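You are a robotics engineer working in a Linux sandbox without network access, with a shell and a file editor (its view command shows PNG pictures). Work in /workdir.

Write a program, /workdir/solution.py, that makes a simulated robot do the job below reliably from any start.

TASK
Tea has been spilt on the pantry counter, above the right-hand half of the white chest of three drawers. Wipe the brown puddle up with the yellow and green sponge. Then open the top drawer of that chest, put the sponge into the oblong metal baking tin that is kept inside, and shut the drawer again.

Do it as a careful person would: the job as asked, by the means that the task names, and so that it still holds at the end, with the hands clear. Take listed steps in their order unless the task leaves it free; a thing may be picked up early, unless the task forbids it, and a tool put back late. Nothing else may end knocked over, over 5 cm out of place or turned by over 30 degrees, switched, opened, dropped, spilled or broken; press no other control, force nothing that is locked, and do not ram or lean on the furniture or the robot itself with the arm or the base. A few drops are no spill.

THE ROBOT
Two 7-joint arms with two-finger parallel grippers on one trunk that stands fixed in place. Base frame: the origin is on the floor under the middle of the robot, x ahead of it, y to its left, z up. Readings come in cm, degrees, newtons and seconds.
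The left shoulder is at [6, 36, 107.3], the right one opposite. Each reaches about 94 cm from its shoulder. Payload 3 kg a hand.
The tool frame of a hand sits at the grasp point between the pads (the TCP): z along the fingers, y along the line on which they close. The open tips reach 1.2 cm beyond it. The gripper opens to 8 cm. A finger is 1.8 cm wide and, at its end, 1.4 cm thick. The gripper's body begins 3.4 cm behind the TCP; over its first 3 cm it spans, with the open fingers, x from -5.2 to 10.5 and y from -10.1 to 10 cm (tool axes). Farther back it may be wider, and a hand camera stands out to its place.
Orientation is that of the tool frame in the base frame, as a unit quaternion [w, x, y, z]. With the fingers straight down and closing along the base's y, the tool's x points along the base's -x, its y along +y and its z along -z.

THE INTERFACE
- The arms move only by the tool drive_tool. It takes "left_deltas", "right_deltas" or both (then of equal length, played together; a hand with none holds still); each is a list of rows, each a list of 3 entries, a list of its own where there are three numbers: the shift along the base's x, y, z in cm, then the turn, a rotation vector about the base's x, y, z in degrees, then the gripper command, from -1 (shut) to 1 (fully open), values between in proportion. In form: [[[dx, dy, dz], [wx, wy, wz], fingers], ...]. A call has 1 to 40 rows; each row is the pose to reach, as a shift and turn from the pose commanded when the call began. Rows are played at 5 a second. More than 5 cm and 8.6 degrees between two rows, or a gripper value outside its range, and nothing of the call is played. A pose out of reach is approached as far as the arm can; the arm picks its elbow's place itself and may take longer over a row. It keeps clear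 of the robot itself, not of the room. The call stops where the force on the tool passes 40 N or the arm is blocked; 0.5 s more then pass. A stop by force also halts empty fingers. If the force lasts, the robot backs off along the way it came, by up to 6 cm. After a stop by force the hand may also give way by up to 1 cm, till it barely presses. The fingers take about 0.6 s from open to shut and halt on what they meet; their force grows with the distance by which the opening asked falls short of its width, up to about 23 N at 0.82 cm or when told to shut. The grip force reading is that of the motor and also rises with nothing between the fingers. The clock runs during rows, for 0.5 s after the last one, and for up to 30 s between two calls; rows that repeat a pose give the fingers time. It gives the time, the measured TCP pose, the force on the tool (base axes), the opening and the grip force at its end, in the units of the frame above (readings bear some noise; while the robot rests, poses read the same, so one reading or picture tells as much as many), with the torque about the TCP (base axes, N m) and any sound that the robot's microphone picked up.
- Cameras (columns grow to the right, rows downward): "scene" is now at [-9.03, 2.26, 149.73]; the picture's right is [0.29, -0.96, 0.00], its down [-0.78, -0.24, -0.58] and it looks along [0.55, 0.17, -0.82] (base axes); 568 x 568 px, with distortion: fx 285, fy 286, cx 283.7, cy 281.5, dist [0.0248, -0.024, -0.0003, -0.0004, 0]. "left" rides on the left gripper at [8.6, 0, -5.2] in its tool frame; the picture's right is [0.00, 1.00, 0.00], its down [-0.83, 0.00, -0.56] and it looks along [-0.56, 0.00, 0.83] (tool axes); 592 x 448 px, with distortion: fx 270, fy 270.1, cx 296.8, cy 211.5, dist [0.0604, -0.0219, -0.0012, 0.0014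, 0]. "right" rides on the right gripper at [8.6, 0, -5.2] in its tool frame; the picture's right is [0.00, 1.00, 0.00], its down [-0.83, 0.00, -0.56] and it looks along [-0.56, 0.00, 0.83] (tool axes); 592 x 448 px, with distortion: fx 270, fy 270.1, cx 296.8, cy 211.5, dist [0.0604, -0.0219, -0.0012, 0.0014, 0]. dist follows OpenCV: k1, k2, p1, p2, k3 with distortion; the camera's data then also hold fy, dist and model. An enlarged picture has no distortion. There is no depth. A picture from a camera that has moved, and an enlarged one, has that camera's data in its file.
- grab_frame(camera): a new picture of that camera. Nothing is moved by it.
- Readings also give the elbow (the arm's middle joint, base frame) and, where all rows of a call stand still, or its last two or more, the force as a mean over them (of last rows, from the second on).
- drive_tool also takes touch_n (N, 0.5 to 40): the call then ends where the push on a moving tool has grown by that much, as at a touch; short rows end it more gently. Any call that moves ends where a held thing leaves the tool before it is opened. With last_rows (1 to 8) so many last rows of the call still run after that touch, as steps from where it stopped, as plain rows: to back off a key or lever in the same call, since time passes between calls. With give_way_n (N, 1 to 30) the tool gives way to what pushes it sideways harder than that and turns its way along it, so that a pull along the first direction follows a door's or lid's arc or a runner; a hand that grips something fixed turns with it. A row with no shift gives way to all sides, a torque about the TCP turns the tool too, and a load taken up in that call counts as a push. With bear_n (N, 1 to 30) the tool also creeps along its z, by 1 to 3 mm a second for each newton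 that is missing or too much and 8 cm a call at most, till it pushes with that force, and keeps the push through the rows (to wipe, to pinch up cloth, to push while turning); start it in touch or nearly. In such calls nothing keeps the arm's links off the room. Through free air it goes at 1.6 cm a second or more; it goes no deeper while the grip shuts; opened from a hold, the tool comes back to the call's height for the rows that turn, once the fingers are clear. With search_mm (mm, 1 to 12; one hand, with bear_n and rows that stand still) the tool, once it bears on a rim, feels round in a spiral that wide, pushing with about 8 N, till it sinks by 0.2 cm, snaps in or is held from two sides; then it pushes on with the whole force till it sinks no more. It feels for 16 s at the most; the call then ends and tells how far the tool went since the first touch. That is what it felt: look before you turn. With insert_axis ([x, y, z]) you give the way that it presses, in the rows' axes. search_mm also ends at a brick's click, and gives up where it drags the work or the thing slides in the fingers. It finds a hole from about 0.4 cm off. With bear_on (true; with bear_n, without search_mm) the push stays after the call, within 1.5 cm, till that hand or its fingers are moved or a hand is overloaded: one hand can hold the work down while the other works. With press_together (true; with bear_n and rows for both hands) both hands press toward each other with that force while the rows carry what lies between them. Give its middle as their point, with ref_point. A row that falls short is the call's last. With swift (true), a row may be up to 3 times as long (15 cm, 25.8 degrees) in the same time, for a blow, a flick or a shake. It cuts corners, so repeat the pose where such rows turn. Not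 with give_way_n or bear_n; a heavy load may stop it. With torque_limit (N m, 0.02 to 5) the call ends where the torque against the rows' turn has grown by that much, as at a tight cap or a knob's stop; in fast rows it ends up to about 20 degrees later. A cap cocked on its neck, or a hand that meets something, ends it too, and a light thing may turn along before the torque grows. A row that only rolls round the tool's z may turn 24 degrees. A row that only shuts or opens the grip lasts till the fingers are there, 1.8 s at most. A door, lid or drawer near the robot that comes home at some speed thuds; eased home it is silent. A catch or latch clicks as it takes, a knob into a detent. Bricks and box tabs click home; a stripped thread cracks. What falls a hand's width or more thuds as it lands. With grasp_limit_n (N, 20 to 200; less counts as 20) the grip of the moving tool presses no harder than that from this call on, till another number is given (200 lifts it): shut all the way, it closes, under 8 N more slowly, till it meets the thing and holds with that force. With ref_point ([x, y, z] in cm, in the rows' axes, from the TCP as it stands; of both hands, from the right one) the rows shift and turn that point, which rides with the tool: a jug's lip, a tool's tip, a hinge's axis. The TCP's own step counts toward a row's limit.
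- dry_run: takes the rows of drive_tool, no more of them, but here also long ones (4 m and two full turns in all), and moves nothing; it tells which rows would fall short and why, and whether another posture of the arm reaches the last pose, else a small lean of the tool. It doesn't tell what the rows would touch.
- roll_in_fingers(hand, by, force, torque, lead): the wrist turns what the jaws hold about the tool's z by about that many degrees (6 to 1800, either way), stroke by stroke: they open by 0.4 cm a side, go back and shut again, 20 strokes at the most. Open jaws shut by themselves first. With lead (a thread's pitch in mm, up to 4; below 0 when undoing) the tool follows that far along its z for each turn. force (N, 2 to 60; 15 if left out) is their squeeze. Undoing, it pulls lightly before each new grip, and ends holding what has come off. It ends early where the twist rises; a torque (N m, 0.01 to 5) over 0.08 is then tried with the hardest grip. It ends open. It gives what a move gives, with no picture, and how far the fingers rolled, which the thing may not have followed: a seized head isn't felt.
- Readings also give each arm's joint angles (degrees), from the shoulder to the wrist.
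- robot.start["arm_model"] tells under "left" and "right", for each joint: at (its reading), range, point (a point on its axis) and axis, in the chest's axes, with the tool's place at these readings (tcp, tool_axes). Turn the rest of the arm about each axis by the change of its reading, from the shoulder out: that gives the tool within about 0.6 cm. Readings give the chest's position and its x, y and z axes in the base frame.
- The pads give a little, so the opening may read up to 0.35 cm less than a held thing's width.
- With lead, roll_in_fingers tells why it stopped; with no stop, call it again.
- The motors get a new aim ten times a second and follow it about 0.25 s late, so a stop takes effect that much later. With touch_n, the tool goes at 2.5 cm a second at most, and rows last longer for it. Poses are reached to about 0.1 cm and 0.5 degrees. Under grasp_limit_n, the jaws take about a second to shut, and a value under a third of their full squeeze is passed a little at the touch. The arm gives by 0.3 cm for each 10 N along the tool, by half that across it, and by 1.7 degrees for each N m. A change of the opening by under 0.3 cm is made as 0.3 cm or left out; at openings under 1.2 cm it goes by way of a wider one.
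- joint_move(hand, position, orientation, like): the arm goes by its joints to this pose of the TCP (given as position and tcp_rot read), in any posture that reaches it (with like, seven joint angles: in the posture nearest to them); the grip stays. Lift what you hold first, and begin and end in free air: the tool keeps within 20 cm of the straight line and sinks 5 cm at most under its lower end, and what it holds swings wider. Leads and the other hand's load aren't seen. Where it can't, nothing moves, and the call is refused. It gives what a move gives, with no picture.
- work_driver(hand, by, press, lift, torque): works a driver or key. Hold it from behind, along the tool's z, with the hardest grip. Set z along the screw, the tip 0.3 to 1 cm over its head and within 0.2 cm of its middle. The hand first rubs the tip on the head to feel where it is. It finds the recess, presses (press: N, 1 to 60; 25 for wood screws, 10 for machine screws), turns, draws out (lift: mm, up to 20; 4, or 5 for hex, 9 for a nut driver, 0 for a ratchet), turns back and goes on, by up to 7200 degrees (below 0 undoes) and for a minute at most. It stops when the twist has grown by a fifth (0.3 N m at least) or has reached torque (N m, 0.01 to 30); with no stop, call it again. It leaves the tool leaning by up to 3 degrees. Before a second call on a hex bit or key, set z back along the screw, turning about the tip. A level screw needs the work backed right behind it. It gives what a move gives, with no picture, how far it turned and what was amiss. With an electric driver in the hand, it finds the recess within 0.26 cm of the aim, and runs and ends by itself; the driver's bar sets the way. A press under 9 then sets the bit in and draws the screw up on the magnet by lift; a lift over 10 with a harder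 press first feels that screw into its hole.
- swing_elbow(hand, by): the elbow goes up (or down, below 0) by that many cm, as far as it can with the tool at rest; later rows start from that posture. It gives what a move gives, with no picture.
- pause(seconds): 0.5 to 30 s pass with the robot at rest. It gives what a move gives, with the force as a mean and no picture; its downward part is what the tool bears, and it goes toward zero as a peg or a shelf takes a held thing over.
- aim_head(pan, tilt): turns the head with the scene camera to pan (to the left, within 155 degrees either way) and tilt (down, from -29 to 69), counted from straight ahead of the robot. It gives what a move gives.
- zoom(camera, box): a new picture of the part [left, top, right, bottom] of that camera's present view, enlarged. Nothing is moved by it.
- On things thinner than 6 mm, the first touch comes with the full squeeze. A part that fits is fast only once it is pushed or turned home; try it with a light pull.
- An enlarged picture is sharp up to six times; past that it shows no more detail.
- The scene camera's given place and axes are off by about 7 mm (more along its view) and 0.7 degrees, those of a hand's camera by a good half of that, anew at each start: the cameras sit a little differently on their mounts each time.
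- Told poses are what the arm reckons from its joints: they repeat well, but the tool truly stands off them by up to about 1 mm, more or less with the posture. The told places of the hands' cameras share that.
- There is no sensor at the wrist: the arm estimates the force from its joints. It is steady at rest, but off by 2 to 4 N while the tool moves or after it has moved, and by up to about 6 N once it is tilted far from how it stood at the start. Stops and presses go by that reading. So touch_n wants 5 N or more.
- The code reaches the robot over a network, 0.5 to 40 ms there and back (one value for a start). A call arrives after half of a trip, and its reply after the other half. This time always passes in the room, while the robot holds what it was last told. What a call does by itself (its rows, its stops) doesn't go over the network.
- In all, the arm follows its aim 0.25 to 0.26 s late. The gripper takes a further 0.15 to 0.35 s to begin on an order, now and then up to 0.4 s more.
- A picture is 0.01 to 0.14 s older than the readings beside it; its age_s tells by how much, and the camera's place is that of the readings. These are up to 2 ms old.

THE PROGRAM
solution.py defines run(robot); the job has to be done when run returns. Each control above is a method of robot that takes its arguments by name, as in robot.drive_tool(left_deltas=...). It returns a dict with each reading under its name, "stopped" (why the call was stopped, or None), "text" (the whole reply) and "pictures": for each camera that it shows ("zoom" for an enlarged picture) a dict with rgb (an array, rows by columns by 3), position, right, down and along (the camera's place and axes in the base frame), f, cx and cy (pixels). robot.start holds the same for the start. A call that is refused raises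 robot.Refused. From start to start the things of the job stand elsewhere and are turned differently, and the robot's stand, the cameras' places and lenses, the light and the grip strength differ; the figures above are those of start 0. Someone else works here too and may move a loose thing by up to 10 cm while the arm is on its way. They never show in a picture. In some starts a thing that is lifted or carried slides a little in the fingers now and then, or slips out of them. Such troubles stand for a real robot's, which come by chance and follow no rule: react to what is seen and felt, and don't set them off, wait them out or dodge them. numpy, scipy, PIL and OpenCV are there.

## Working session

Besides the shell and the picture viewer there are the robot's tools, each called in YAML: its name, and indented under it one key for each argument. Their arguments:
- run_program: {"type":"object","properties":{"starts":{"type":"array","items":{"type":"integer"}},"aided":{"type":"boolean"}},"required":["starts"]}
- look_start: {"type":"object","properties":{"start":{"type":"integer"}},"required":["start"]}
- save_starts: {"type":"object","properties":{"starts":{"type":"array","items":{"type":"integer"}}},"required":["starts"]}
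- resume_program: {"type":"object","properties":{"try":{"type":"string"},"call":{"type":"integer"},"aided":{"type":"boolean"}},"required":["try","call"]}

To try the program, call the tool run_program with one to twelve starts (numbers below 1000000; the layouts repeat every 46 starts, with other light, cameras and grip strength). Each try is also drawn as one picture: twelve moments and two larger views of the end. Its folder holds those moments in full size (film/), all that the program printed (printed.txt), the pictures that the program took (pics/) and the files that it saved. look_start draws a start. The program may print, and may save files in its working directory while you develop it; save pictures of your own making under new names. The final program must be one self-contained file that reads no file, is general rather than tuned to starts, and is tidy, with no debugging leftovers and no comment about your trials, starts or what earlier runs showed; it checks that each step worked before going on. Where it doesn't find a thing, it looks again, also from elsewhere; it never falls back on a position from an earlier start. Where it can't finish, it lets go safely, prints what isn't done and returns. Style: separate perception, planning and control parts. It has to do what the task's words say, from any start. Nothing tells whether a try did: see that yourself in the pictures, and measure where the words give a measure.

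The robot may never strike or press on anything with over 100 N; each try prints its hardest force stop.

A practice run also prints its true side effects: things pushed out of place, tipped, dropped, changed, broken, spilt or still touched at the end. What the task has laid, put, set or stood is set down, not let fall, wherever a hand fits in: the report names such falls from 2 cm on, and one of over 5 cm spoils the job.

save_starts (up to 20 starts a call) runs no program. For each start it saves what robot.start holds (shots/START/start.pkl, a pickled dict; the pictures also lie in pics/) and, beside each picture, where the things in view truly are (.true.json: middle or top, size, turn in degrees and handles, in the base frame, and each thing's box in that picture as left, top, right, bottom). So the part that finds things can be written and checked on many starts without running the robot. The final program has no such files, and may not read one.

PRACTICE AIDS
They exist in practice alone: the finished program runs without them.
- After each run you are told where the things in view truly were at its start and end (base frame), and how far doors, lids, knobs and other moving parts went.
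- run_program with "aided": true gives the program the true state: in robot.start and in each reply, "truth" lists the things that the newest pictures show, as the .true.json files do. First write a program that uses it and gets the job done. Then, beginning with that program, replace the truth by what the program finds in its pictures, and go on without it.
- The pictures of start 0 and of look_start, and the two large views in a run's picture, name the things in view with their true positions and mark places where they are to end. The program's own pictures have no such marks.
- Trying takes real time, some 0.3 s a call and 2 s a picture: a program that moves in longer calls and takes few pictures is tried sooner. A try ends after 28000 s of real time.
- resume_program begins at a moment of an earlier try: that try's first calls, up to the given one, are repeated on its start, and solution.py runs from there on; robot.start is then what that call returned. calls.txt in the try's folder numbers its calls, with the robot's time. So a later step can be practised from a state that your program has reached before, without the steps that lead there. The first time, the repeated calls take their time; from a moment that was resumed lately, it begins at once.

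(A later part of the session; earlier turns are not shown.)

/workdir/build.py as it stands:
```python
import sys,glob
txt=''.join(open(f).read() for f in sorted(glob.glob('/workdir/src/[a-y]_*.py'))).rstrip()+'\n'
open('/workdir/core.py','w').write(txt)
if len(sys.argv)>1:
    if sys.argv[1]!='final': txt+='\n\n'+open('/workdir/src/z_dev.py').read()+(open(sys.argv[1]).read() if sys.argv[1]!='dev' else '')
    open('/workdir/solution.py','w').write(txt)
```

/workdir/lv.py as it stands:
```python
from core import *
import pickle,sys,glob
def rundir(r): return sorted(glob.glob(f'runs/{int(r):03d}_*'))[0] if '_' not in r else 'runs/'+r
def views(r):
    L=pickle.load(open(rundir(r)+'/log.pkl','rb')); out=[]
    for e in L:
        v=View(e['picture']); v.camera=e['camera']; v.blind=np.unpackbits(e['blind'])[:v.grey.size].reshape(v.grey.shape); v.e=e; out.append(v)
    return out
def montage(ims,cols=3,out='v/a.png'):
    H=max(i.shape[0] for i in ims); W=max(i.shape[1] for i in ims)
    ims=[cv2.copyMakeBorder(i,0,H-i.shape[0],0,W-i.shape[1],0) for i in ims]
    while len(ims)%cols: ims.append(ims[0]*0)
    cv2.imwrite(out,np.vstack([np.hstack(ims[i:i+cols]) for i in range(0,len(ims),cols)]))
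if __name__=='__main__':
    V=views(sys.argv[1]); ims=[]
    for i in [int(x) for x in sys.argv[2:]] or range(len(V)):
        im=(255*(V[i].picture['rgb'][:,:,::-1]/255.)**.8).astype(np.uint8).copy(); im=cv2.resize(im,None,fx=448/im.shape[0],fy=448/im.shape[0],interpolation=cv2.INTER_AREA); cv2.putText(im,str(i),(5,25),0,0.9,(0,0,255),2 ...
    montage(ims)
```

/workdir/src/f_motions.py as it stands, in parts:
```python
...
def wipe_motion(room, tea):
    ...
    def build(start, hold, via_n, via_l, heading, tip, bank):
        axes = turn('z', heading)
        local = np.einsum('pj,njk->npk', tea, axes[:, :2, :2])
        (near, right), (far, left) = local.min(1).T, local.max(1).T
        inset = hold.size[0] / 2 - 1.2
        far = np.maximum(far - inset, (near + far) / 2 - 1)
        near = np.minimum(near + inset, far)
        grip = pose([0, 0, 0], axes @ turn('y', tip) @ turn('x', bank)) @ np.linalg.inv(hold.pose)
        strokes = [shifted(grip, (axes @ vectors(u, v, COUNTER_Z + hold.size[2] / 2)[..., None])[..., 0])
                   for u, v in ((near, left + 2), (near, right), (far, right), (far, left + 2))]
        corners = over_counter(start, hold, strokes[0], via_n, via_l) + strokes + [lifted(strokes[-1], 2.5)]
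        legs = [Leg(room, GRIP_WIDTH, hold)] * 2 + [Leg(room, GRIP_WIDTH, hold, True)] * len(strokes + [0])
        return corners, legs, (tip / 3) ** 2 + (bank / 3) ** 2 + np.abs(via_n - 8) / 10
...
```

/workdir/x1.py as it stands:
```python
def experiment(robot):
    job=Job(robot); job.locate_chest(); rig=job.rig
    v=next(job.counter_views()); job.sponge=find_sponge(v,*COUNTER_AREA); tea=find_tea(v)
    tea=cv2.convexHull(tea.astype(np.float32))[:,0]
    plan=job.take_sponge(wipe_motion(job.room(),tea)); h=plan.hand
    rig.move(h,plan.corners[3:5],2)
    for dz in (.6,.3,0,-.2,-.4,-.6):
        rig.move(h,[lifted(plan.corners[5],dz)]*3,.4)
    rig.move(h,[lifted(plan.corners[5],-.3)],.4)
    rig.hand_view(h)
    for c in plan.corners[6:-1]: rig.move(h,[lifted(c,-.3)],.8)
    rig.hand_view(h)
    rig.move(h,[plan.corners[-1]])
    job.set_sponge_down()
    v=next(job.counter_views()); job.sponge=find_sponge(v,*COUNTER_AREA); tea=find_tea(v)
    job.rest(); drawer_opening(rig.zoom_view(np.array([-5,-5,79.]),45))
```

```bash
cd /workdir && wc -l core.py; head -30 runs/013_start5/printed.txt; python3 lv.py 13
```

```text
1138 core.py
  view 0 #0 None find_chest_by_head
base (-55.05 37.20 0.00 yaw -46.0)
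plan left locate_chest 1.4 in 0s (-2.8 35.6 119.5|0.00 0.00 -1.00|-46) (-2.8 35.6 119.5|0.00 0.00 -1.00|-46)
  #2 follow left [[-14, -14, 18, 127, 3, 78, -7], [-36, -50, 24, 139, 18, 88, -21]]
  #3 8s l (-2.7 35.6 119.5|-0.00 -0.00 -1.00|-46) w8.0/0.1 F[-1, -1, 0] q[-36, -50, 24, 139, 18, 88, -21]  
plan right locate_chest 0.4 in 0s (-64.0 -18.2 118.0|0.00 0.00 -1.00|-46) (-64.0 -18.2 118.0|0.00 0.00 -1.00|-46)
  #5 follow right [[5, -52, -15, 145, -12, 86, -4]]
  #6 13s r (-64.0 -18.3 118.1|-0.00 0.00 -1.00|-46) w8.0/0.1 F[1, 0, 0] q[4, -52, -15, 144, -11, 86, -5]  
  view 1 #8 None find_chest_by_head
base (-54.25 36.40 0.00 yaw -45.5)
plan right look 0.5 in 0s (-5.6 -13.7 104.8|0.22 0.00 -0.98|0) (-5.6 -13.7 104.8|0.22 0.00 -0.98|0)
  #10 follow right [[20, 28, 11, 88, -2, 53, -16]]
  #11 23s r (-5.7 -13.7 104.7|0.22 0.00 -0.98|0) w8.0/0.1 F[0, 0, 0] q[21, 27, 9, 88, -1, 53, -17]  
  view 2 #12 right look
base (-54.86 35.32 0.00 yaw -45.0)
plan right look 0.0 in 0s (-5.6 -13.8 104.6|0.22 0.00 -0.98|1) (-5.6 -13.8 104.6|0.22 0.00 -0.98|1)
  #13 follow right [[21, 28, 9, 88, -1, 53, -17]]
  #14 25s r (-5.5 -13.8 104.6|0.22 0.01 -0.98|1) w8.0/0.0 F[0, 0, 0] q[21, 28, 10, 87, -1, 53, -17]  
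  view 3 #15 right look
  sponge ('(7.37 -1.28 89.10 yaw 0.0)', array([9. , 6.2, 3.2]))
  tea 52.6 cm2 (array([  5.2, -20.8]), array([ 15.1, -13.9]))
plan right take_sponge 9.3 in 4s (5.9 -1.3 97.0|0.53 0.01 -0.85|-0) (5.9 -1.3 90.0|0.53 0.01 -0.85|-0) (5.9 -1.3 92.3|0.53 0.01 -0.85|-0) (4.7 -14.6 92.3|0.53 0.01 -0.85|-0) (8.1 -11.1 92.0|0.54 -0.08 -0.84|-9) (8.1 -11.1 90.0|0.54 -0.08 -0.84|-9) (6.6 -20.5 90.0|0.54 -0.08 -0.84|-9) (9.8 -21.0 90.0|0.54 -0.08 -0.84|-9) (11.3 -11.6 90.0|0.54 -0.08 -0.84|-9)
plan left take_sponge 9.1 in 4s (5.9 -1.3 97.1|0.53 -0.02 -0.85|-0) (5.9 -1.3 90.1|0.53 -0.02 -0.85|-0) (5.9 -1.3 95.9|0.53 -0.02 -0.85|-0) (8.3 -3.0 95.9|0.53 -0.02 -0.85|-0) (8.1 -11.1 92.1|0.52 -0.08 -0.85|-9) (8.1 -11.1 90.1|0.52 -0.08 -0.85|-9) (6.7 -20.5 90.1|0.52 -0.08 -0.85|-9) (9.9 -21.0 90.1|0.52 -0.08 -0.85|-9) (11.3 -11.6 90.1|0.52 -0.08 -0.85|-9)
  #16 follow right [[27, 44, 17, 81, -14, 24, 2]]
  #17 36s r (5.9 -1.3 97.0|0.53 0.02 -0.85|0) w8.0/0.1 F[1, 0, 0] q[27, 44, 17, 81, -13, 25, 1]  
  view 4 #18 right take_sponge
  sponge ('(7.30 -1.28 89.10 yaw 180.0)', array([9. , 6.2, 3.2]))
  #19 40s r (5.8 -1.3 90.1|0.53 0.02 -0.85|0) w8.0/0.0 F[0, 0, -1] q[28, 50, 15, 81, -15, 18, 1] {'touch_n': 7} 
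  view 5 #20 right take_sponge
  match 0.94
```

View /workdir/v/a.png

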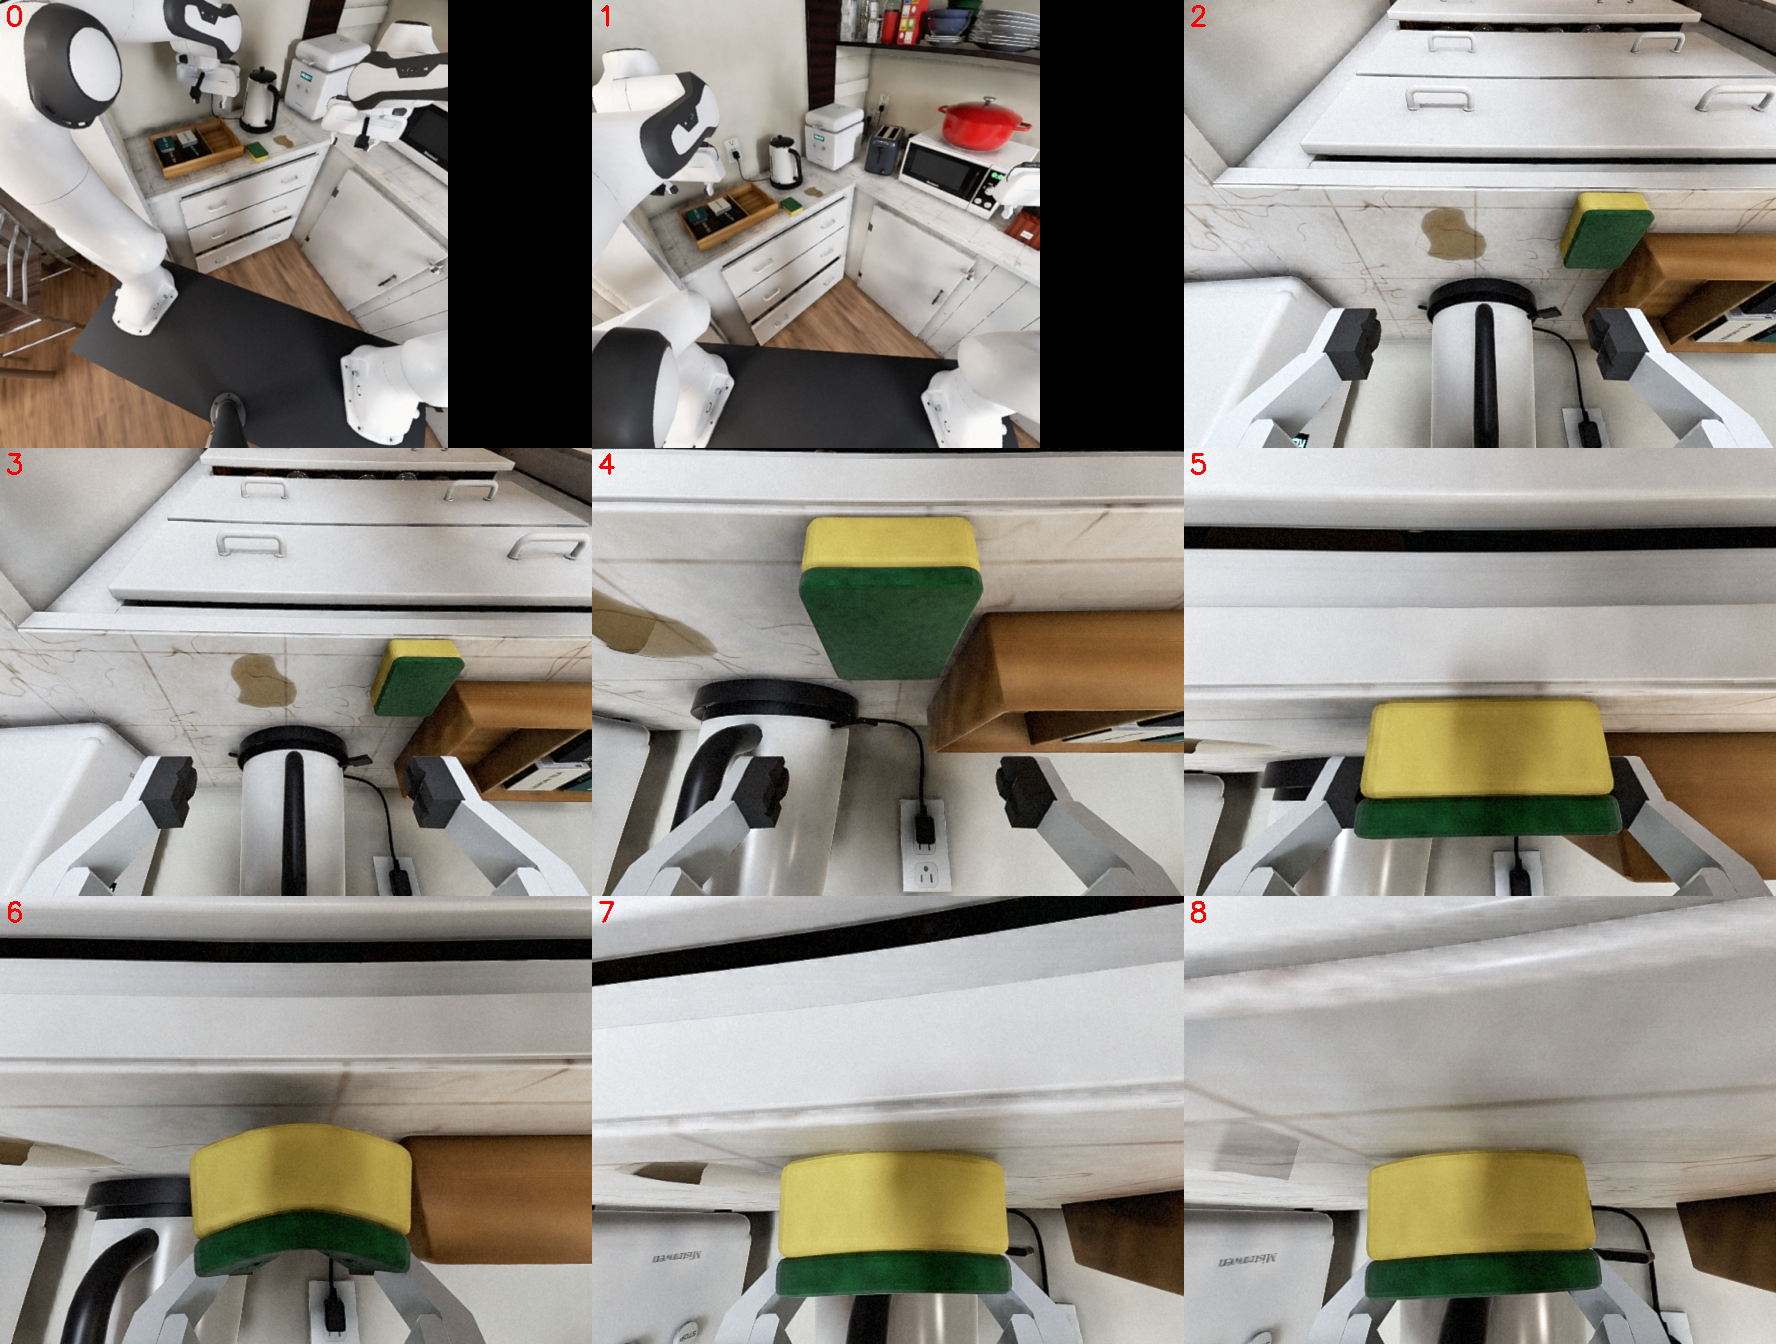

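```bash
cd /workdir && sed -i 's/(far, right), (far, left + 2))\]/(far, right), (far, left + 2), (near, left + 2))]/' src/f_motions.py && python3 build.py x1.py
```

```text
(no output)
```

run_program:
  starts: [5,3]
  aided: true

```text
start 5: the program ran to its end; ended at 84 s after 50 calls; force stops 0; side effects: none; picture: runs/014_start5/film.png
truly, at the start (base frame, cm): sponge middle [69.8, 18.0, 89.1]; top pantry drawer middle [74.5, 25.3, 67.0], slid to 0.0 (shut 0.0, open 29.6); loaf pan middle [96.4, 16.1, 64.4], turned -135.0 degrees; black tea box middle [57.9, 41.7, 90.3], turned -130.0 degrees; wooden tray middle [63.1, 44.0, 90.4], turned -135.0 degrees; lemon tea box middle [65.5, 49.3, 90.3], turned -133.0 degrees; chai tea box middle [51.2, 48.4, 90.3], turned -136.0 degrees; mint tea box middle [58.8, 56.0, 90.3], turned -139.0 degrees; kettle switch middle [82.8, 27.2, 91.3], turned to 0.0 degrees (shut 0.0, open 14.0); kettle lid middle [93.3, 24.0, 109.0], turned to -0.0 degrees (shut 0.0, open 82.0); kettle plug middle [91.9, 48.1, 103.0], turned -45.0 degrees; kettle middle [91.3, 22.0, 98.9], turned -135.0 degrees; kettle cord middle [94.9, 34.7, 89.7]; kettle base middle [93.5, 24.3, 88.6], turned -135.0 degrees
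truly, at the end (base frame, cm): sponge middle [74.0, 14.8, 89.1]; top pantry drawer middle [74.5, 25.3, 67.0], slid to 0.0 (shut 0.0, open 29.6); loaf pan middle [96.4, 16.1, 64.4], turned -135.0 degrees; chai tea box middle [51.2, 48.4, 90.3], turned -136.0 degrees; black tea box middle [57.9, 41.7, 90.3], turned -130.0 degrees; wooden tray middle [63.1, 44.0, 90.4], turned -135.0 degrees; mint tea box middle [58.8, 56.0, 90.3], turned -139.0 degrees; microwave timer dial middle [68.1, -61.9, 101.2], turned to 0.0 degrees (shut 0.0, open 180.0); lemon tea box middle [65.5, 49.3, 90.3], turned -133.0 degrees; microwave start button middle [67.4, -63.7, 94.9], slid to -0.0 (shut 0.0, open 0.3)
truly, parts that move: top pantry drawer slides from 0 (shut) to 296 (open) mm: 0 at the start, 0 to 0 on the way, 0 at the end; kettle switch turns from 0 (shut) to 14 (open) degrees: 0 at the start, 0 to 0 on the way, 0 at the end; kettle lid turns from 0 (shut) to 82 (open) degrees: -0 at the start, -0 to -0 on the way, -0 at the end; microwave stop button slides from 0 (shut) to 3 (open) mm: -0 at the start, -0 to -0 on the way, -0 at the end; microwave start button slides from 0 (shut) to 3 (open) mm: -0 at the start, -0 to -0 on the way, -0 at the end; microwave door turns from 0 (shut) to 95 (open) degrees: 0 at the start, 0 to 0 on the way, 0 at the end; microwave timer dial turns from 0 (shut) to 180 (open) degrees: 0 at the start, 0 to 0 on the way, 0 at the end; toaster cancel button slides from 0 (shut) to 2 (open) mm: -0 at the start, -0 to -0 on the way, -0 at the end
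onge
  #24 48s r (8.0 -11.4 91.9|0.54 -0.08 -0.84|-8) w3.3/8.7 F[1, -1, 0] q[27, 55, 9, 69, -9, 24, 1]  
  #25 51s r (8.0 -11.3 90.5|0.54 -0.08 -0.84|-8) w3.3/8.9 F[1, 0, 1] q[28, 56, 8, 68, -9, 23, 1]  
  #26 52s r (8.0 -11.3 90.2|0.54 -0.08 -0.84|-8) w3.3/8.8 F[1, 0, 2] q[28, 57, 8, 68, -9, 22, 1]  
  #27 54s r (8.0 -11.3 90.0|0.54 -0.08 -0.84|-8) w3.3/9.6 F[1, 0, 3] q[28, 57, 8, 68, -9, 22, 1]  
  #28 55s r (8.0 -11.3 89.9|0.54 -0.08 -0.84|-8) w3.3/9.3 F[2, 0, 4] q[28, 57, 8, 68, -9, 22, 1]  
  #29 57s r (8.1 -11.3 89.8|0.54 -0.08 -0.83|-8) w3.3/9.2 F[1, 0, 5] q[28, 57, 8, 68, -9, 22, 1]  
  #30 58s r (8.1 -11.4 89.7|0.55 -0.08 -0.83|-8) w3.4/10.2 F[0, 0, 7] q[28, 57, 8, 68, -9, 22, 1]  
  #31 59s r (8.0 -11.3 89.8|0.54 -0.08 -0.83|-8) w3.3/9.4 F[1, 0, 4] q[28, 57, 8, 68, -9, 22, 1]  
  view 7 #32 right experiment
  #33 62s r (6.6 -20.6 89.8|0.55 -0.08 -0.83|-8) w3.3/9.1 F[3, 3, 2] q[19, 60, 13, 63, -7, 24, -9]  
  #34 63s r (9.7 -21.2 89.8|0.54 -0.08 -0.84|-8) w3.3/8.9 F[-2, -1, 3] q[22, 73, 12, 40, -7, 36, -10]  
  #35 66s r (11.1 -12.0 89.8|0.54 -0.08 -0.83|-8) w3.3/9.2 F[1, -4, 4] q[29, 67, 9, 50, -9, 30, 0]  
  #36 68s r (8.1 -11.3 89.8|0.55 -0.08 -0.83|-8) w3.3/9.0 F[3, -1, 4] q[28, 57, 8, 68, -10, 22, 1]  
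  view 8 #37 right experiment
  #38 69s r (8.0 -11.3 92.4|0.54 -0.08 -0.84|-8) w3.3/8.0 F[1, 0, -1] q[27, 55, 9, 69, -9, 24, 1]  
plan right set_sponge_down 0.6 in 1s (8.0 -11.3 92.4|0.54 -0.08 -0.84|-8) (6.4 -6.3 92.4|0.54 -0.08 -0.84|-8) (6.4 -6.6 91.9|0.53 0.00 -0.85|0) (6.4 -6.6 89.9|0.53 0.00 -0.85|0) (6.4 -6.6 96.9|0.53 0.00 -0.85|0)
  #39 71s r (6.4 -6.7 91.9|0.54 0.00 -0.84|0) w3.3/8.8 F[1, 0, -2] q[25, 51, 14, 77, -10, 21, -6]  
  #40 73s r (6.5 -6.6 90.1|0.54 0.00 -0.84|0) w3.3/9.1 F[1, -1, 1] q[26, 53, 14, 77, -10, 19, -6] {'touch_n': 5} 
  #41 74s r (6.4 -6.7 89.9|0.53 0.00 -0.85|0) w8.0/0.1 F[1, -1, -1] q[26, 53, 14, 77, -10, 20, -6]  
  #42 76s r (6.4 -6.7 96.8|0.53 0.00 -0.85|0) w8.0/0.0 F[0, 1, -1] q[25, 46, 15, 77, -9, 26, -6]  
plan right look 0.2 in 0s (-5.6 -13.9 104.8|0.22 -0.00 -0.98|-1) (-5.6 -13.9 104.8|0.22 -0.00 -0.98|-1)
  #43 follow right [[15, 28, 18, 87, -6, 53, -12]]
  #44 79s r (-5.6 -13.9 104.7|0.21 -0.00 -0.98|-1) w8.0/0.0 F[1, 0, 1] q[16, 28, 16, 87, -5, 54, -12]  
  view 9 #45 right look
  sponge ('(7.82 -6.75 89.10 yaw 180.0)', array([9. , 6.2, 3.2]))
  tea 0.0 cm2 
  #48 follow right [[5, -52, -15, 145, -12, 86, -4]]
  view 10 #49 None zoom_view
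  view 11 #50 None zoom_view
  opening 1.7763568394002505e-15

start 3: the program ran to its end; ended at 47 s after 23 calls; force stops 0; side effects: spare sponge is still touched; spare sponge was laid on the spill, not wiped over it; picture: runs/014_start3/film.png
truly, at the start (base frame, cm): sponge middle [65.3, 24.3, 89.1]; top pantry drawer middle [67.5, 32.3, 67.0], slid to 0.0 (shut 0.0, open 29.6); loaf pan middle [89.4, 23.2, 64.4], turned -135.0 degrees; chai tea box middle [44.1, 55.4, 90.3], turned -136.0 degrees; black tea box middle [50.8, 48.7, 90.3], turned -130.0 degrees; wooden tray middle [56.0, 51.1, 90.4], turned -135.0 degrees; mint tea box middle [51.7, 63.1, 90.3], turned -139.0 degrees; lemon tea box middle [58.5, 56.4, 90.3], turned -133.0 degrees; kettle switch middle [75.7, 34.2, 91.3], turned to 0.0 degrees (shut 0.0, open 14.0)
truly, at the end (base frame, cm): sponge middle [65.3, 24.3, 89.2]; top pantry drawer middle [67.5, 32.3, 67.0], slid to 0.0 (shut 0.0, open 29.6); loaf pan middle [89.4, 23.2, 64.4], turned -135.0 degrees; kettle switch middle [75.7, 34.2, 91.3], turned to 0.0 degrees (shut 0.0, open 14.0); kettle middle [84.2, 29.1, 98.9], turned -135.0 degrees; kettle base middle [86.5, 31.3, 88.6], turned -135.0 degrees; peppermint box middle [70.4, 34.1, 64.9], turned -48.0 degrees; wooden tray middle [56.0, 51.1, 90.4], turned -135.0 degrees; black tea box middle [50.8, 48.7, 90.3], turned -130.0 degrees; kettle cord middle [87.9, 41.8, 89.7]; kettle lid middle [86.3, 31.1, 109.0], turned to -0.0 degrees (shut 0.0, open 82.0); rooibos box middle [63.4, 40.7, 64.9], turned -46.0 degrees; peppermint box middle [75.8, 39.5, 64.9], turned -45.0 degrees; lemon tea box middle [58.5, 56.4, 90.3], turned -133.0 degrees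; microwave timer dial middle [61.0, -54.8, 101.2], turned to 0.0 degrees (shut 0.0, open 180.0); green tea box middle [56.1, 47.1, 64.9], turned -47.0 degrees
truly, parts that move: top pantry drawer slides from 0 (shut) to 296 (open) mm: 0 at the start, 0 to 0 on the way, 0 at the end; kettle switch turns from 0 (shut) to 14 (open) degrees: 0 at the start, 0 to 0 on the way, 0 at the end; microwave timer dial turns from 0 (shut) to 180 (open) degrees: 0 at the start, 0 to 0 on the way, 0 at the end; microwave door turns from 0 (shut) to 95 (open) degrees: 0 at the start, 0 to 0 on the way, 0 at the end; microwave stop button slides from 0 (shut) to 3 (open) mm: -0 at the start, -0 to -0 on the way, -0 at the end; microwave start button slides from 0 (shut) to 3 (open) mm: -0 at the start, -0 to -0 on the way, -0 at the end; kettle lid turns from 0 (shut) to 82 (open) degrees: -0 at the start, -0 to -0 on the way, -0 at the end; rice cooker cook button slides from 0 (shut) to 3 (open) mm: -0 at the start, -0 to -0 on the way, -0 at the end
0.01 -0.97|-2)
  #12 follow right [[34, 23, 4, 95, 0, 49, -5]]
  #13 23s r (-5.6 -14.1 104.5|0.23 -0.00 -0.97|-2) w8.0/0.1 F[-1, -1, -2] q[33, 23, 5, 95, -1, 49, -5]  
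  view 3 #14 right look
  sponge ('(8.47 -4.21 89.10 yaw 107.5)', array([9. , 6.2, 3.2]))
  tea 52.8 cm2 (array([  5.2, -21.4]), array([ 15. , -14.2]))
plan right take_sponge 12.5 in 4s (8.3 -3.7 97.1|0.26 -0.43 -0.86|-72) (8.3 -3.7 90.1|0.26 -0.43 -0.86|-72) (8.3 -3.7 96.1|0.26 -0.43 -0.86|-72) (6.1 -10.6 96.1|0.26 -0.43 -0.86|-72) (7.4 -12.6 92.1|0.50 0.06 -0.86|5) (7.4 -12.6 90.1|0.50 0.06 -0.86|5) (8.3 -21.8 90.1|0.50 0.06 -0.86|5) (11.4 -21.4 90.1|0.50 0.06 -0.86|5) (10.5 -12.3 90.1|0.50 0.06 -0.86|5)
plan left take_sponge 4.0 in 4s (8.3 -3.8 97.0|0.12 -0.36 -0.92|-72) (8.3 -3.8 90.0|0.12 -0.36 -0.92|-72) (8.3 -3.8 92.2|0.12 -0.36 -0.92|-72) (7.0 -7.0 92.2|0.12 -0.36 -0.92|-72) (7.0 -13.0 92.0|0.39 0.07 -0.92|10) (7.0 -13.0 90.0|0.39 0.07 -0.92|10) (8.7 -22.1 90.0|0.39 0.07 -0.92|10) (11.9 -21.5 90.0|0.39 0.07 -0.92|10) (10.2 -12.4 90.0|0.39 0.07 -0.92|10)
  #16 follow right [[12, -54, -20, 145, -16, 88, 0]]
  #18 follow left [[-9, 10, 20, 131, 10, 19, -26]]
  #19 40s l (8.3 -3.8 97.1|0.12 -0.36 -0.92|-72) w8.0/0.1 F[2, 1, -1] q[-9, 10, 20, 131, 10, 19, -26]  
  view 4 #20 left take_sponge
  sponge ('(8.56 -4.23 89.10 yaw 108.4)', array([9. , 6.2, 3.2]))
  #21 44s l (8.4 -3.7 90.0|0.13 -0.36 -0.92|-72) w8.0/0.0 F[1, -2, 0] q[-7, 18, 18, 132, 6, 9, -24] {'touch_n': 7} 
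  view 5 #22 left take_sponge
  match 0.8
  #23 46s l (8.4 -3.7 90.3|0.12 -0.36 -0.93|-72) w3.2/9.3 F[1, -1, 2] q[-7, 18, 18, 132, 7, 10, -24]  Setback('the sponge slipped out of the fingers')
Traceback (most recent call last):
  File "solution.py", line 1184, in run
    try: globals().get('experiment',_run)(Proxy(robot))
         ~~~~~~~~~~~~~~~~~~~~~~~~~~~~~~~~^^^^^^^^^^^^^^
  File "solution.py", line 1191, in experiment
    plan=job.take_sponge(wipe_motion(job.room(),tea)); h=plan.hand
  File "solution.py", line 1117, in take_sponge
    rig.set_fingers(plan.hand, GRIP_WIDTH)
    ~~~~~~~~~~~~~~~^^^^^^^^^^^^^^^^^^^^^^^
  File "solution.py", line 955, in set_fingers
    self.play(hand, np.array([self.aim[hand]] * 5), **options)
    ~~~~~~~~~^^^^^^^^^^^^^^^^^^^^^^^^^^^^^^^^^^^^^^^^^^^^^^^^^
  File "solution.py", line 1160, in g
    try: r=f(*a,**k)
           ~^^^^^^^^
  File "solution.py", line 932, in play
    raise Setback('the sponge slipped out of the fingers')
<run_path>.Setback: the sponge slipped out of the fingers
```

```bash
cd /workdir && ls && ls runs | tail -20 && cat build.py && cat src/a_head.py && cat src/b_see.py
```

```text
__pycache__
build.py
core.py
devlib.py
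kin.py
lv.py
mont.py
mp.py
pics
pud.py
rect.py
runs
shots
solution.py
src
start0
t1.py
t2.py
t3.py
t4.py
t5.py
t6.py
tab.py
tp.py
tq.py
v
x1.py
002_start1
004_start2
005_start2
006_start16
007_start16
008_start4
008_start5
009_start2
010_start2
011_start5
012_start3
013_start5
014_start3
014_start5
import sys,glob
txt=''.join(open(f).read() for f in sorted(glob.glob('/workdir/src/[a-y]_*.py'))).rstrip()+'\n'
open('/workdir/core.py','w').write(txt)
if len(sys.argv)>1:
    if sys.argv[1]!='final': txt+='\n\n'+open('/workdir/src/z_dev.py').read()+(open(sys.argv[1]).read() if sys.argv[1]!='dev' else '')
    open('/workdir/solution.py','w').write(txt)
"""Wipe up the tea, put the sponge into the baking tin in the top drawer and shut the drawer.

Lengths are in cm, angles in degrees, poses are 4 x 4 matrices. Unless a name says otherwise they
are in the chest's frame, which is found in the pictures: its origin lies on the floor midway under
the top drawer's two handles, n runs into the chest, l to the left and z up.
"""
from collections import namedtuple
from itertools import product

import cv2
import numpy as np
from scipy.spatial.transform import Rotation

# ------------------------------------------------------------------------------------------------
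# Build of the furniture and sizes of the things
# ------------------------------------------------------------------------------------------------
COUNTER_Z, COUNTER_EDGE = 87.5, 2.65
FRONT_FACE, FRONT_BACK, FRONT_TOP, FRONT_HALF = 2.7, 4.6, 79.0, 36.5
DRAWER_FLOOR, DRAWER_HALF, DRAWER_TRAVEL = 61.4, 33.5, 29.0
SLIT_N, SLIT_Z, SLIT_HALF = 4.75, 79.5, 35.0
HANDLE_L, HANDLE_Z = 20.3, 70.2
SPONGE = np.array([9.0, 6.2, 3.2])
TIN = np.array([22.0, 11.0, 6.0])


class Failure(Exception):
    """A step cannot be finished."""


# ------------------------------------------------------------------------------------------------
# Geometry
# ------------------------------------------------------------------------------------------------
def turn(axis, degrees):
    """Rotation matrices about 'x', 'y' or 'z'."""
    vectors = np.multiply.outer(degrees, np.eye(3)['xyz'.index(axis)])
    return Rotation.from_rotvec(vectors, degrees=True).as_matrix()


def pose(position, rotation=np.eye(3)):
    position, rotation = np.asarray(position, float), np.asarray(rotation, float)
    result = np.zeros(np.broadcast_shapes(position.shape[:-1], rotation.shape[:-2]) + (4, 4))
    result[..., :3, :3], result[..., :3, 3], result[..., 3, 3] = rotation, position, 1
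    return result


def place_of(poses):
    return poses[..., :3, 3]


def axes_of(poses):
    return poses[..., :3, :3]


def shifted(poses, shift):
    return pose(place_of(poses) + shift, axes_of(poses))


def apply(frame, points):
    return np.asarray(points, float) @ axes_of(frame).T + place_of(frame)


def grid(*axes):
    """All combinations of the axes' values, with the coordinates in the last dimension."""
    return np.stack(np.meshgrid(*axes, indexing='ij'), -1).astype(float)


def difference(start, end):
    """Shift and rotation vector that lead from one pose to another."""
    relative = axes_of(end) @ np.swapaxes(axes_of(start), -1, -2)
    spin = Rotation.from_matrix(relative.reshape(-1, 3, 3)).as_rotvec(degrees=True)
    return place_of(end) - place_of(start), spin.reshape(relative.shape[:-1])


def interpolate(corners, step, angle):
    """Poses along straight legs through corners (..., k, 4, 4), and the leg that each lies on."""
    poses, legs = [corners[..., 0, :, :]], [0]
    for leg in range(corners.shape[-3] - 1):
        start = corners[..., leg, :, :]
        shift, spin = difference(start, corners[..., leg + 1, :, :])
        count = int(np.ceil(max(np.linalg.norm(shift, axis=-1).max() / step,
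                                np.linalg.norm(spin, axis=-1).max() / angle, 1)))
        for part in np.arange(1, count + 1) / count:
            rotation = Rotation.from_rotvec(spin * part, degrees=True).as_matrix()
            poses.append(pose(place_of(start) + shift * part, rotation @ axes_of(start)))
            legs.append(leg)
    return np.stack(poses, -3), np.array(legs)


def tool_axes(yaw=0.0, pitch=0.0, roll=0.0):
    """Fingers down; pitch points them along the heading yaw, roll to the left of it."""
    return turn('z', yaw) @ turn('y', -np.asarray(pitch)) @ turn('x', roll) @ np.diag([-1., 1, -1])


# ------------------------------------------------------------------------------------------------
# Perception
# ------------------------------------------------------------------------------------------------
Sponge = namedtuple('Sponge', 'pose size')


class View:
    """A white-balanced picture, with its camera's pose in a frame of our choice."""

    def __init__(self, picture, frame=np.eye(4)):
        self.picture = picture
        axes = np.transpose([picture['right'], picture['down'], picture['along']])
        self.camera = np.linalg.inv(frame) @ pose(picture['position'], axes)
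        rgb = picture['rgb'].astype(np.float32) + 1
        level = rgb.mean(2)
        low, high = np.percentile(level, [70, 95])
        white = np.median(rgb[(level >= low) & (level <= high)], 0)
        self.rgb = rgb / white
        self.grey = self.rgb.mean(2)
        self.blind = np.zeros(level.shape, np.uint8)

    def project(self, points):
        local = apply(np.linalg.inv(self.camera), points)
        flat = local[..., :2] / np.maximum(local[..., 2:], 1e-3)
        flat = np.clip(flat, -1.6, 1.6)
        x, y = flat[..., 0], flat[..., 1]
        k1, k2, p1, p2, k3 = self.picture.get('dist', [0] * 5)
        square = x * x + y * y
        radial = 1 + square * (k1 + square * (k2 + square * k3))
        u = x * radial + 2 * p1 * x * y + p2 * (square + 2 * x * x)
        v = y * radial + 2 * p2 * x * y + p1 * (square + 2 * y * y)
        return np.stack([u * self.picture['f'] + self.picture['cx'],
                         v * self.picture.get('fy', self.picture['f']) + self.picture['cy']], -1)

    def sample(self, image, points, outside=0.0):
        """Values of an image of this view at a two-dimensional array of points."""
        return cv2.remap(image.astype(np.float32), self.project(points).astype(np.float32), None,
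                         cv2.INTER_LINEAR, borderValue=[outside] * 3)

    def sees(self, points):
        return self.sample(self.blind, points, outside=1) < 0.01

    def hide(self, outlines):
        """Mark convex bodies, each given by its corners, as standing in front of the scene."""
        for corners in outlines:
            hull = cv2.convexHull(self.project(corners).astype(np.int32))
            cv2.fillConvexPoly(self.blind, hull, 1)


def level_grid(n_range, l_range, z, step):
    return grid(np.arange(*n_range, step), np.arange(*l_range, step), [z])[:, :, 0]


def mount_error(view):
    """Shift of a hand camera from its told place, from where the open fingers' black pads end.

    The view is in the tool's frame.
    """
    seam = np.vstack([np.linspace([0.95, 4.86, 0.8], [0.95, 4.86, -0.5], 8),
                      np.linspace([0.85, 4.7, -0.63], [-0.5, 4.7, -0.63], 8)])
    grey = cv2.GaussianBlur(view.grey, (0, 0), 1)
    error = np.zeros(3)
    for span, width in (1.2, 0.2), (0.25, 0.08), (0.05, 0.06):
        trials = error + grid(*[np.linspace(-span, span, 13)] * 3).reshape(-1, 1, 3)
        contrast = sum(sign * view.sample(grey, (seam + [0, sign * width, 0]) * [1, side, 1] - trials)
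                       for side in (1, -1) for sign in (1, -1)).mean(1)
        error = trials[contrast.argmax(), 0]
    return error


def dark_lines(grey, width):
    """How much darker than its light surroundings each pixel of a narrow line is, from 0 to 1."""
    around = cv2.morphologyEx(grey, cv2.MORPH_CLOSE, np.ones((width, width), np.uint8))
    return (around - grey) / np.maximum(around, 0.5)


def find_chest(view):
    """The chest's pose in the view's frame, from the long black slit over its top drawer."""
    step, reach = 0.4, 130
    ground = level_grid((-reach, reach), (-reach, reach), SLIT_Z, step)
    lines = view.sample(np.where(view.blind, 0.15, dark_lines(view.grey, 7).clip(0, 0.5)), ground)
    middle = (reach / step, reach / step)
    offsets = np.abs(np.arange(-100, 101) * step)
    slit = offsets < SLIT_HALF - 0.5
    beyond = offsets > SLIT_HALF + 1
    template = (slit / slit.sum() - 0.5 * beyond / beyond.sum())[None].astype(np.float32)
    best, chest = 0.25, None
    for yaw in np.arange(-110, 110.1, 0.5):
        spin = cv2.getRotationMatrix2D(middle, -yaw, 1)
        spin[1, 2] -= (reach + 25) / step
        score = cv2.filter2D(cv2.warpAffine(lines, spin, (len(lines), 200)), -1, template)
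        row, column = np.unravel_index(score.argmax(), score.shape)
        if score[row, column] > best:
            best = score[row, column]
            rotation = turn('z', yaw)
            chest = pose(rotation @ [25 + row * step - SLIT_N, column * step - reach, 0], rotation)
    return chest


def chest_error(view):
    """The chest's true pose in the view's chest frame, from a close look at the slit, or None."""
    strip = level_grid((SLIT_N - 4, SLIT_N + 4), (-41, 41), SLIT_Z, 0.1)
    n, l = strip[:, 0, 0], strip[0, :, 1]
    grey = view.sample(view.grey, strip, outside=1)
    seen = view.sees(strip).all(0)
    depth = 1 - grey / np.maximum(np.percentile(grey, 60, axis=0), 0.1)
    weight = np.clip(depth - 0.55, 0, 1)
    centre = (weight * n[:, None]).sum(0) / (weight.sum(0) + 1e-9)
    used = seen & (depth.max(0) > 0.7)
    for tolerance in 2.0, 0.8, 0.3:
        if used.sum() < 250:
            return None
        line = np.polyfit(l[used], centre[used], 1)
        used = seen & (depth.max(0) > 0.7) & (np.abs(np.polyval(line, l) - centre) < tolerance)
    on_line = np.abs(n[:, None] - np.polyval(line, l)) < 0.25
    profile = (depth * on_line).sum(0) / np.maximum(on_line.sum(0), 1)
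    rise = np.convolve(profile, np.r_[np.ones(8), 0, -np.ones(8)] / 8, 'same')
    whole = np.convolve(seen, np.ones(17), 'same') > 16
    ends = []
    for side in 1, -1:
        strength = -side * rise * (whole & (np.abs(l - side * SLIT_HALF) < 4.5))
        if strength.max() > 0.4:
            ends.append(l[strength.argmax()] - side * SLIT_HALF)
    if not ends:
        return None
    rotation = turn('z', -np.degrees(np.arctan(line[0])))
    return pose([np.polyval(line, np.mean(ends)) - SLIT_N, np.mean(ends), 0], rotation)
```

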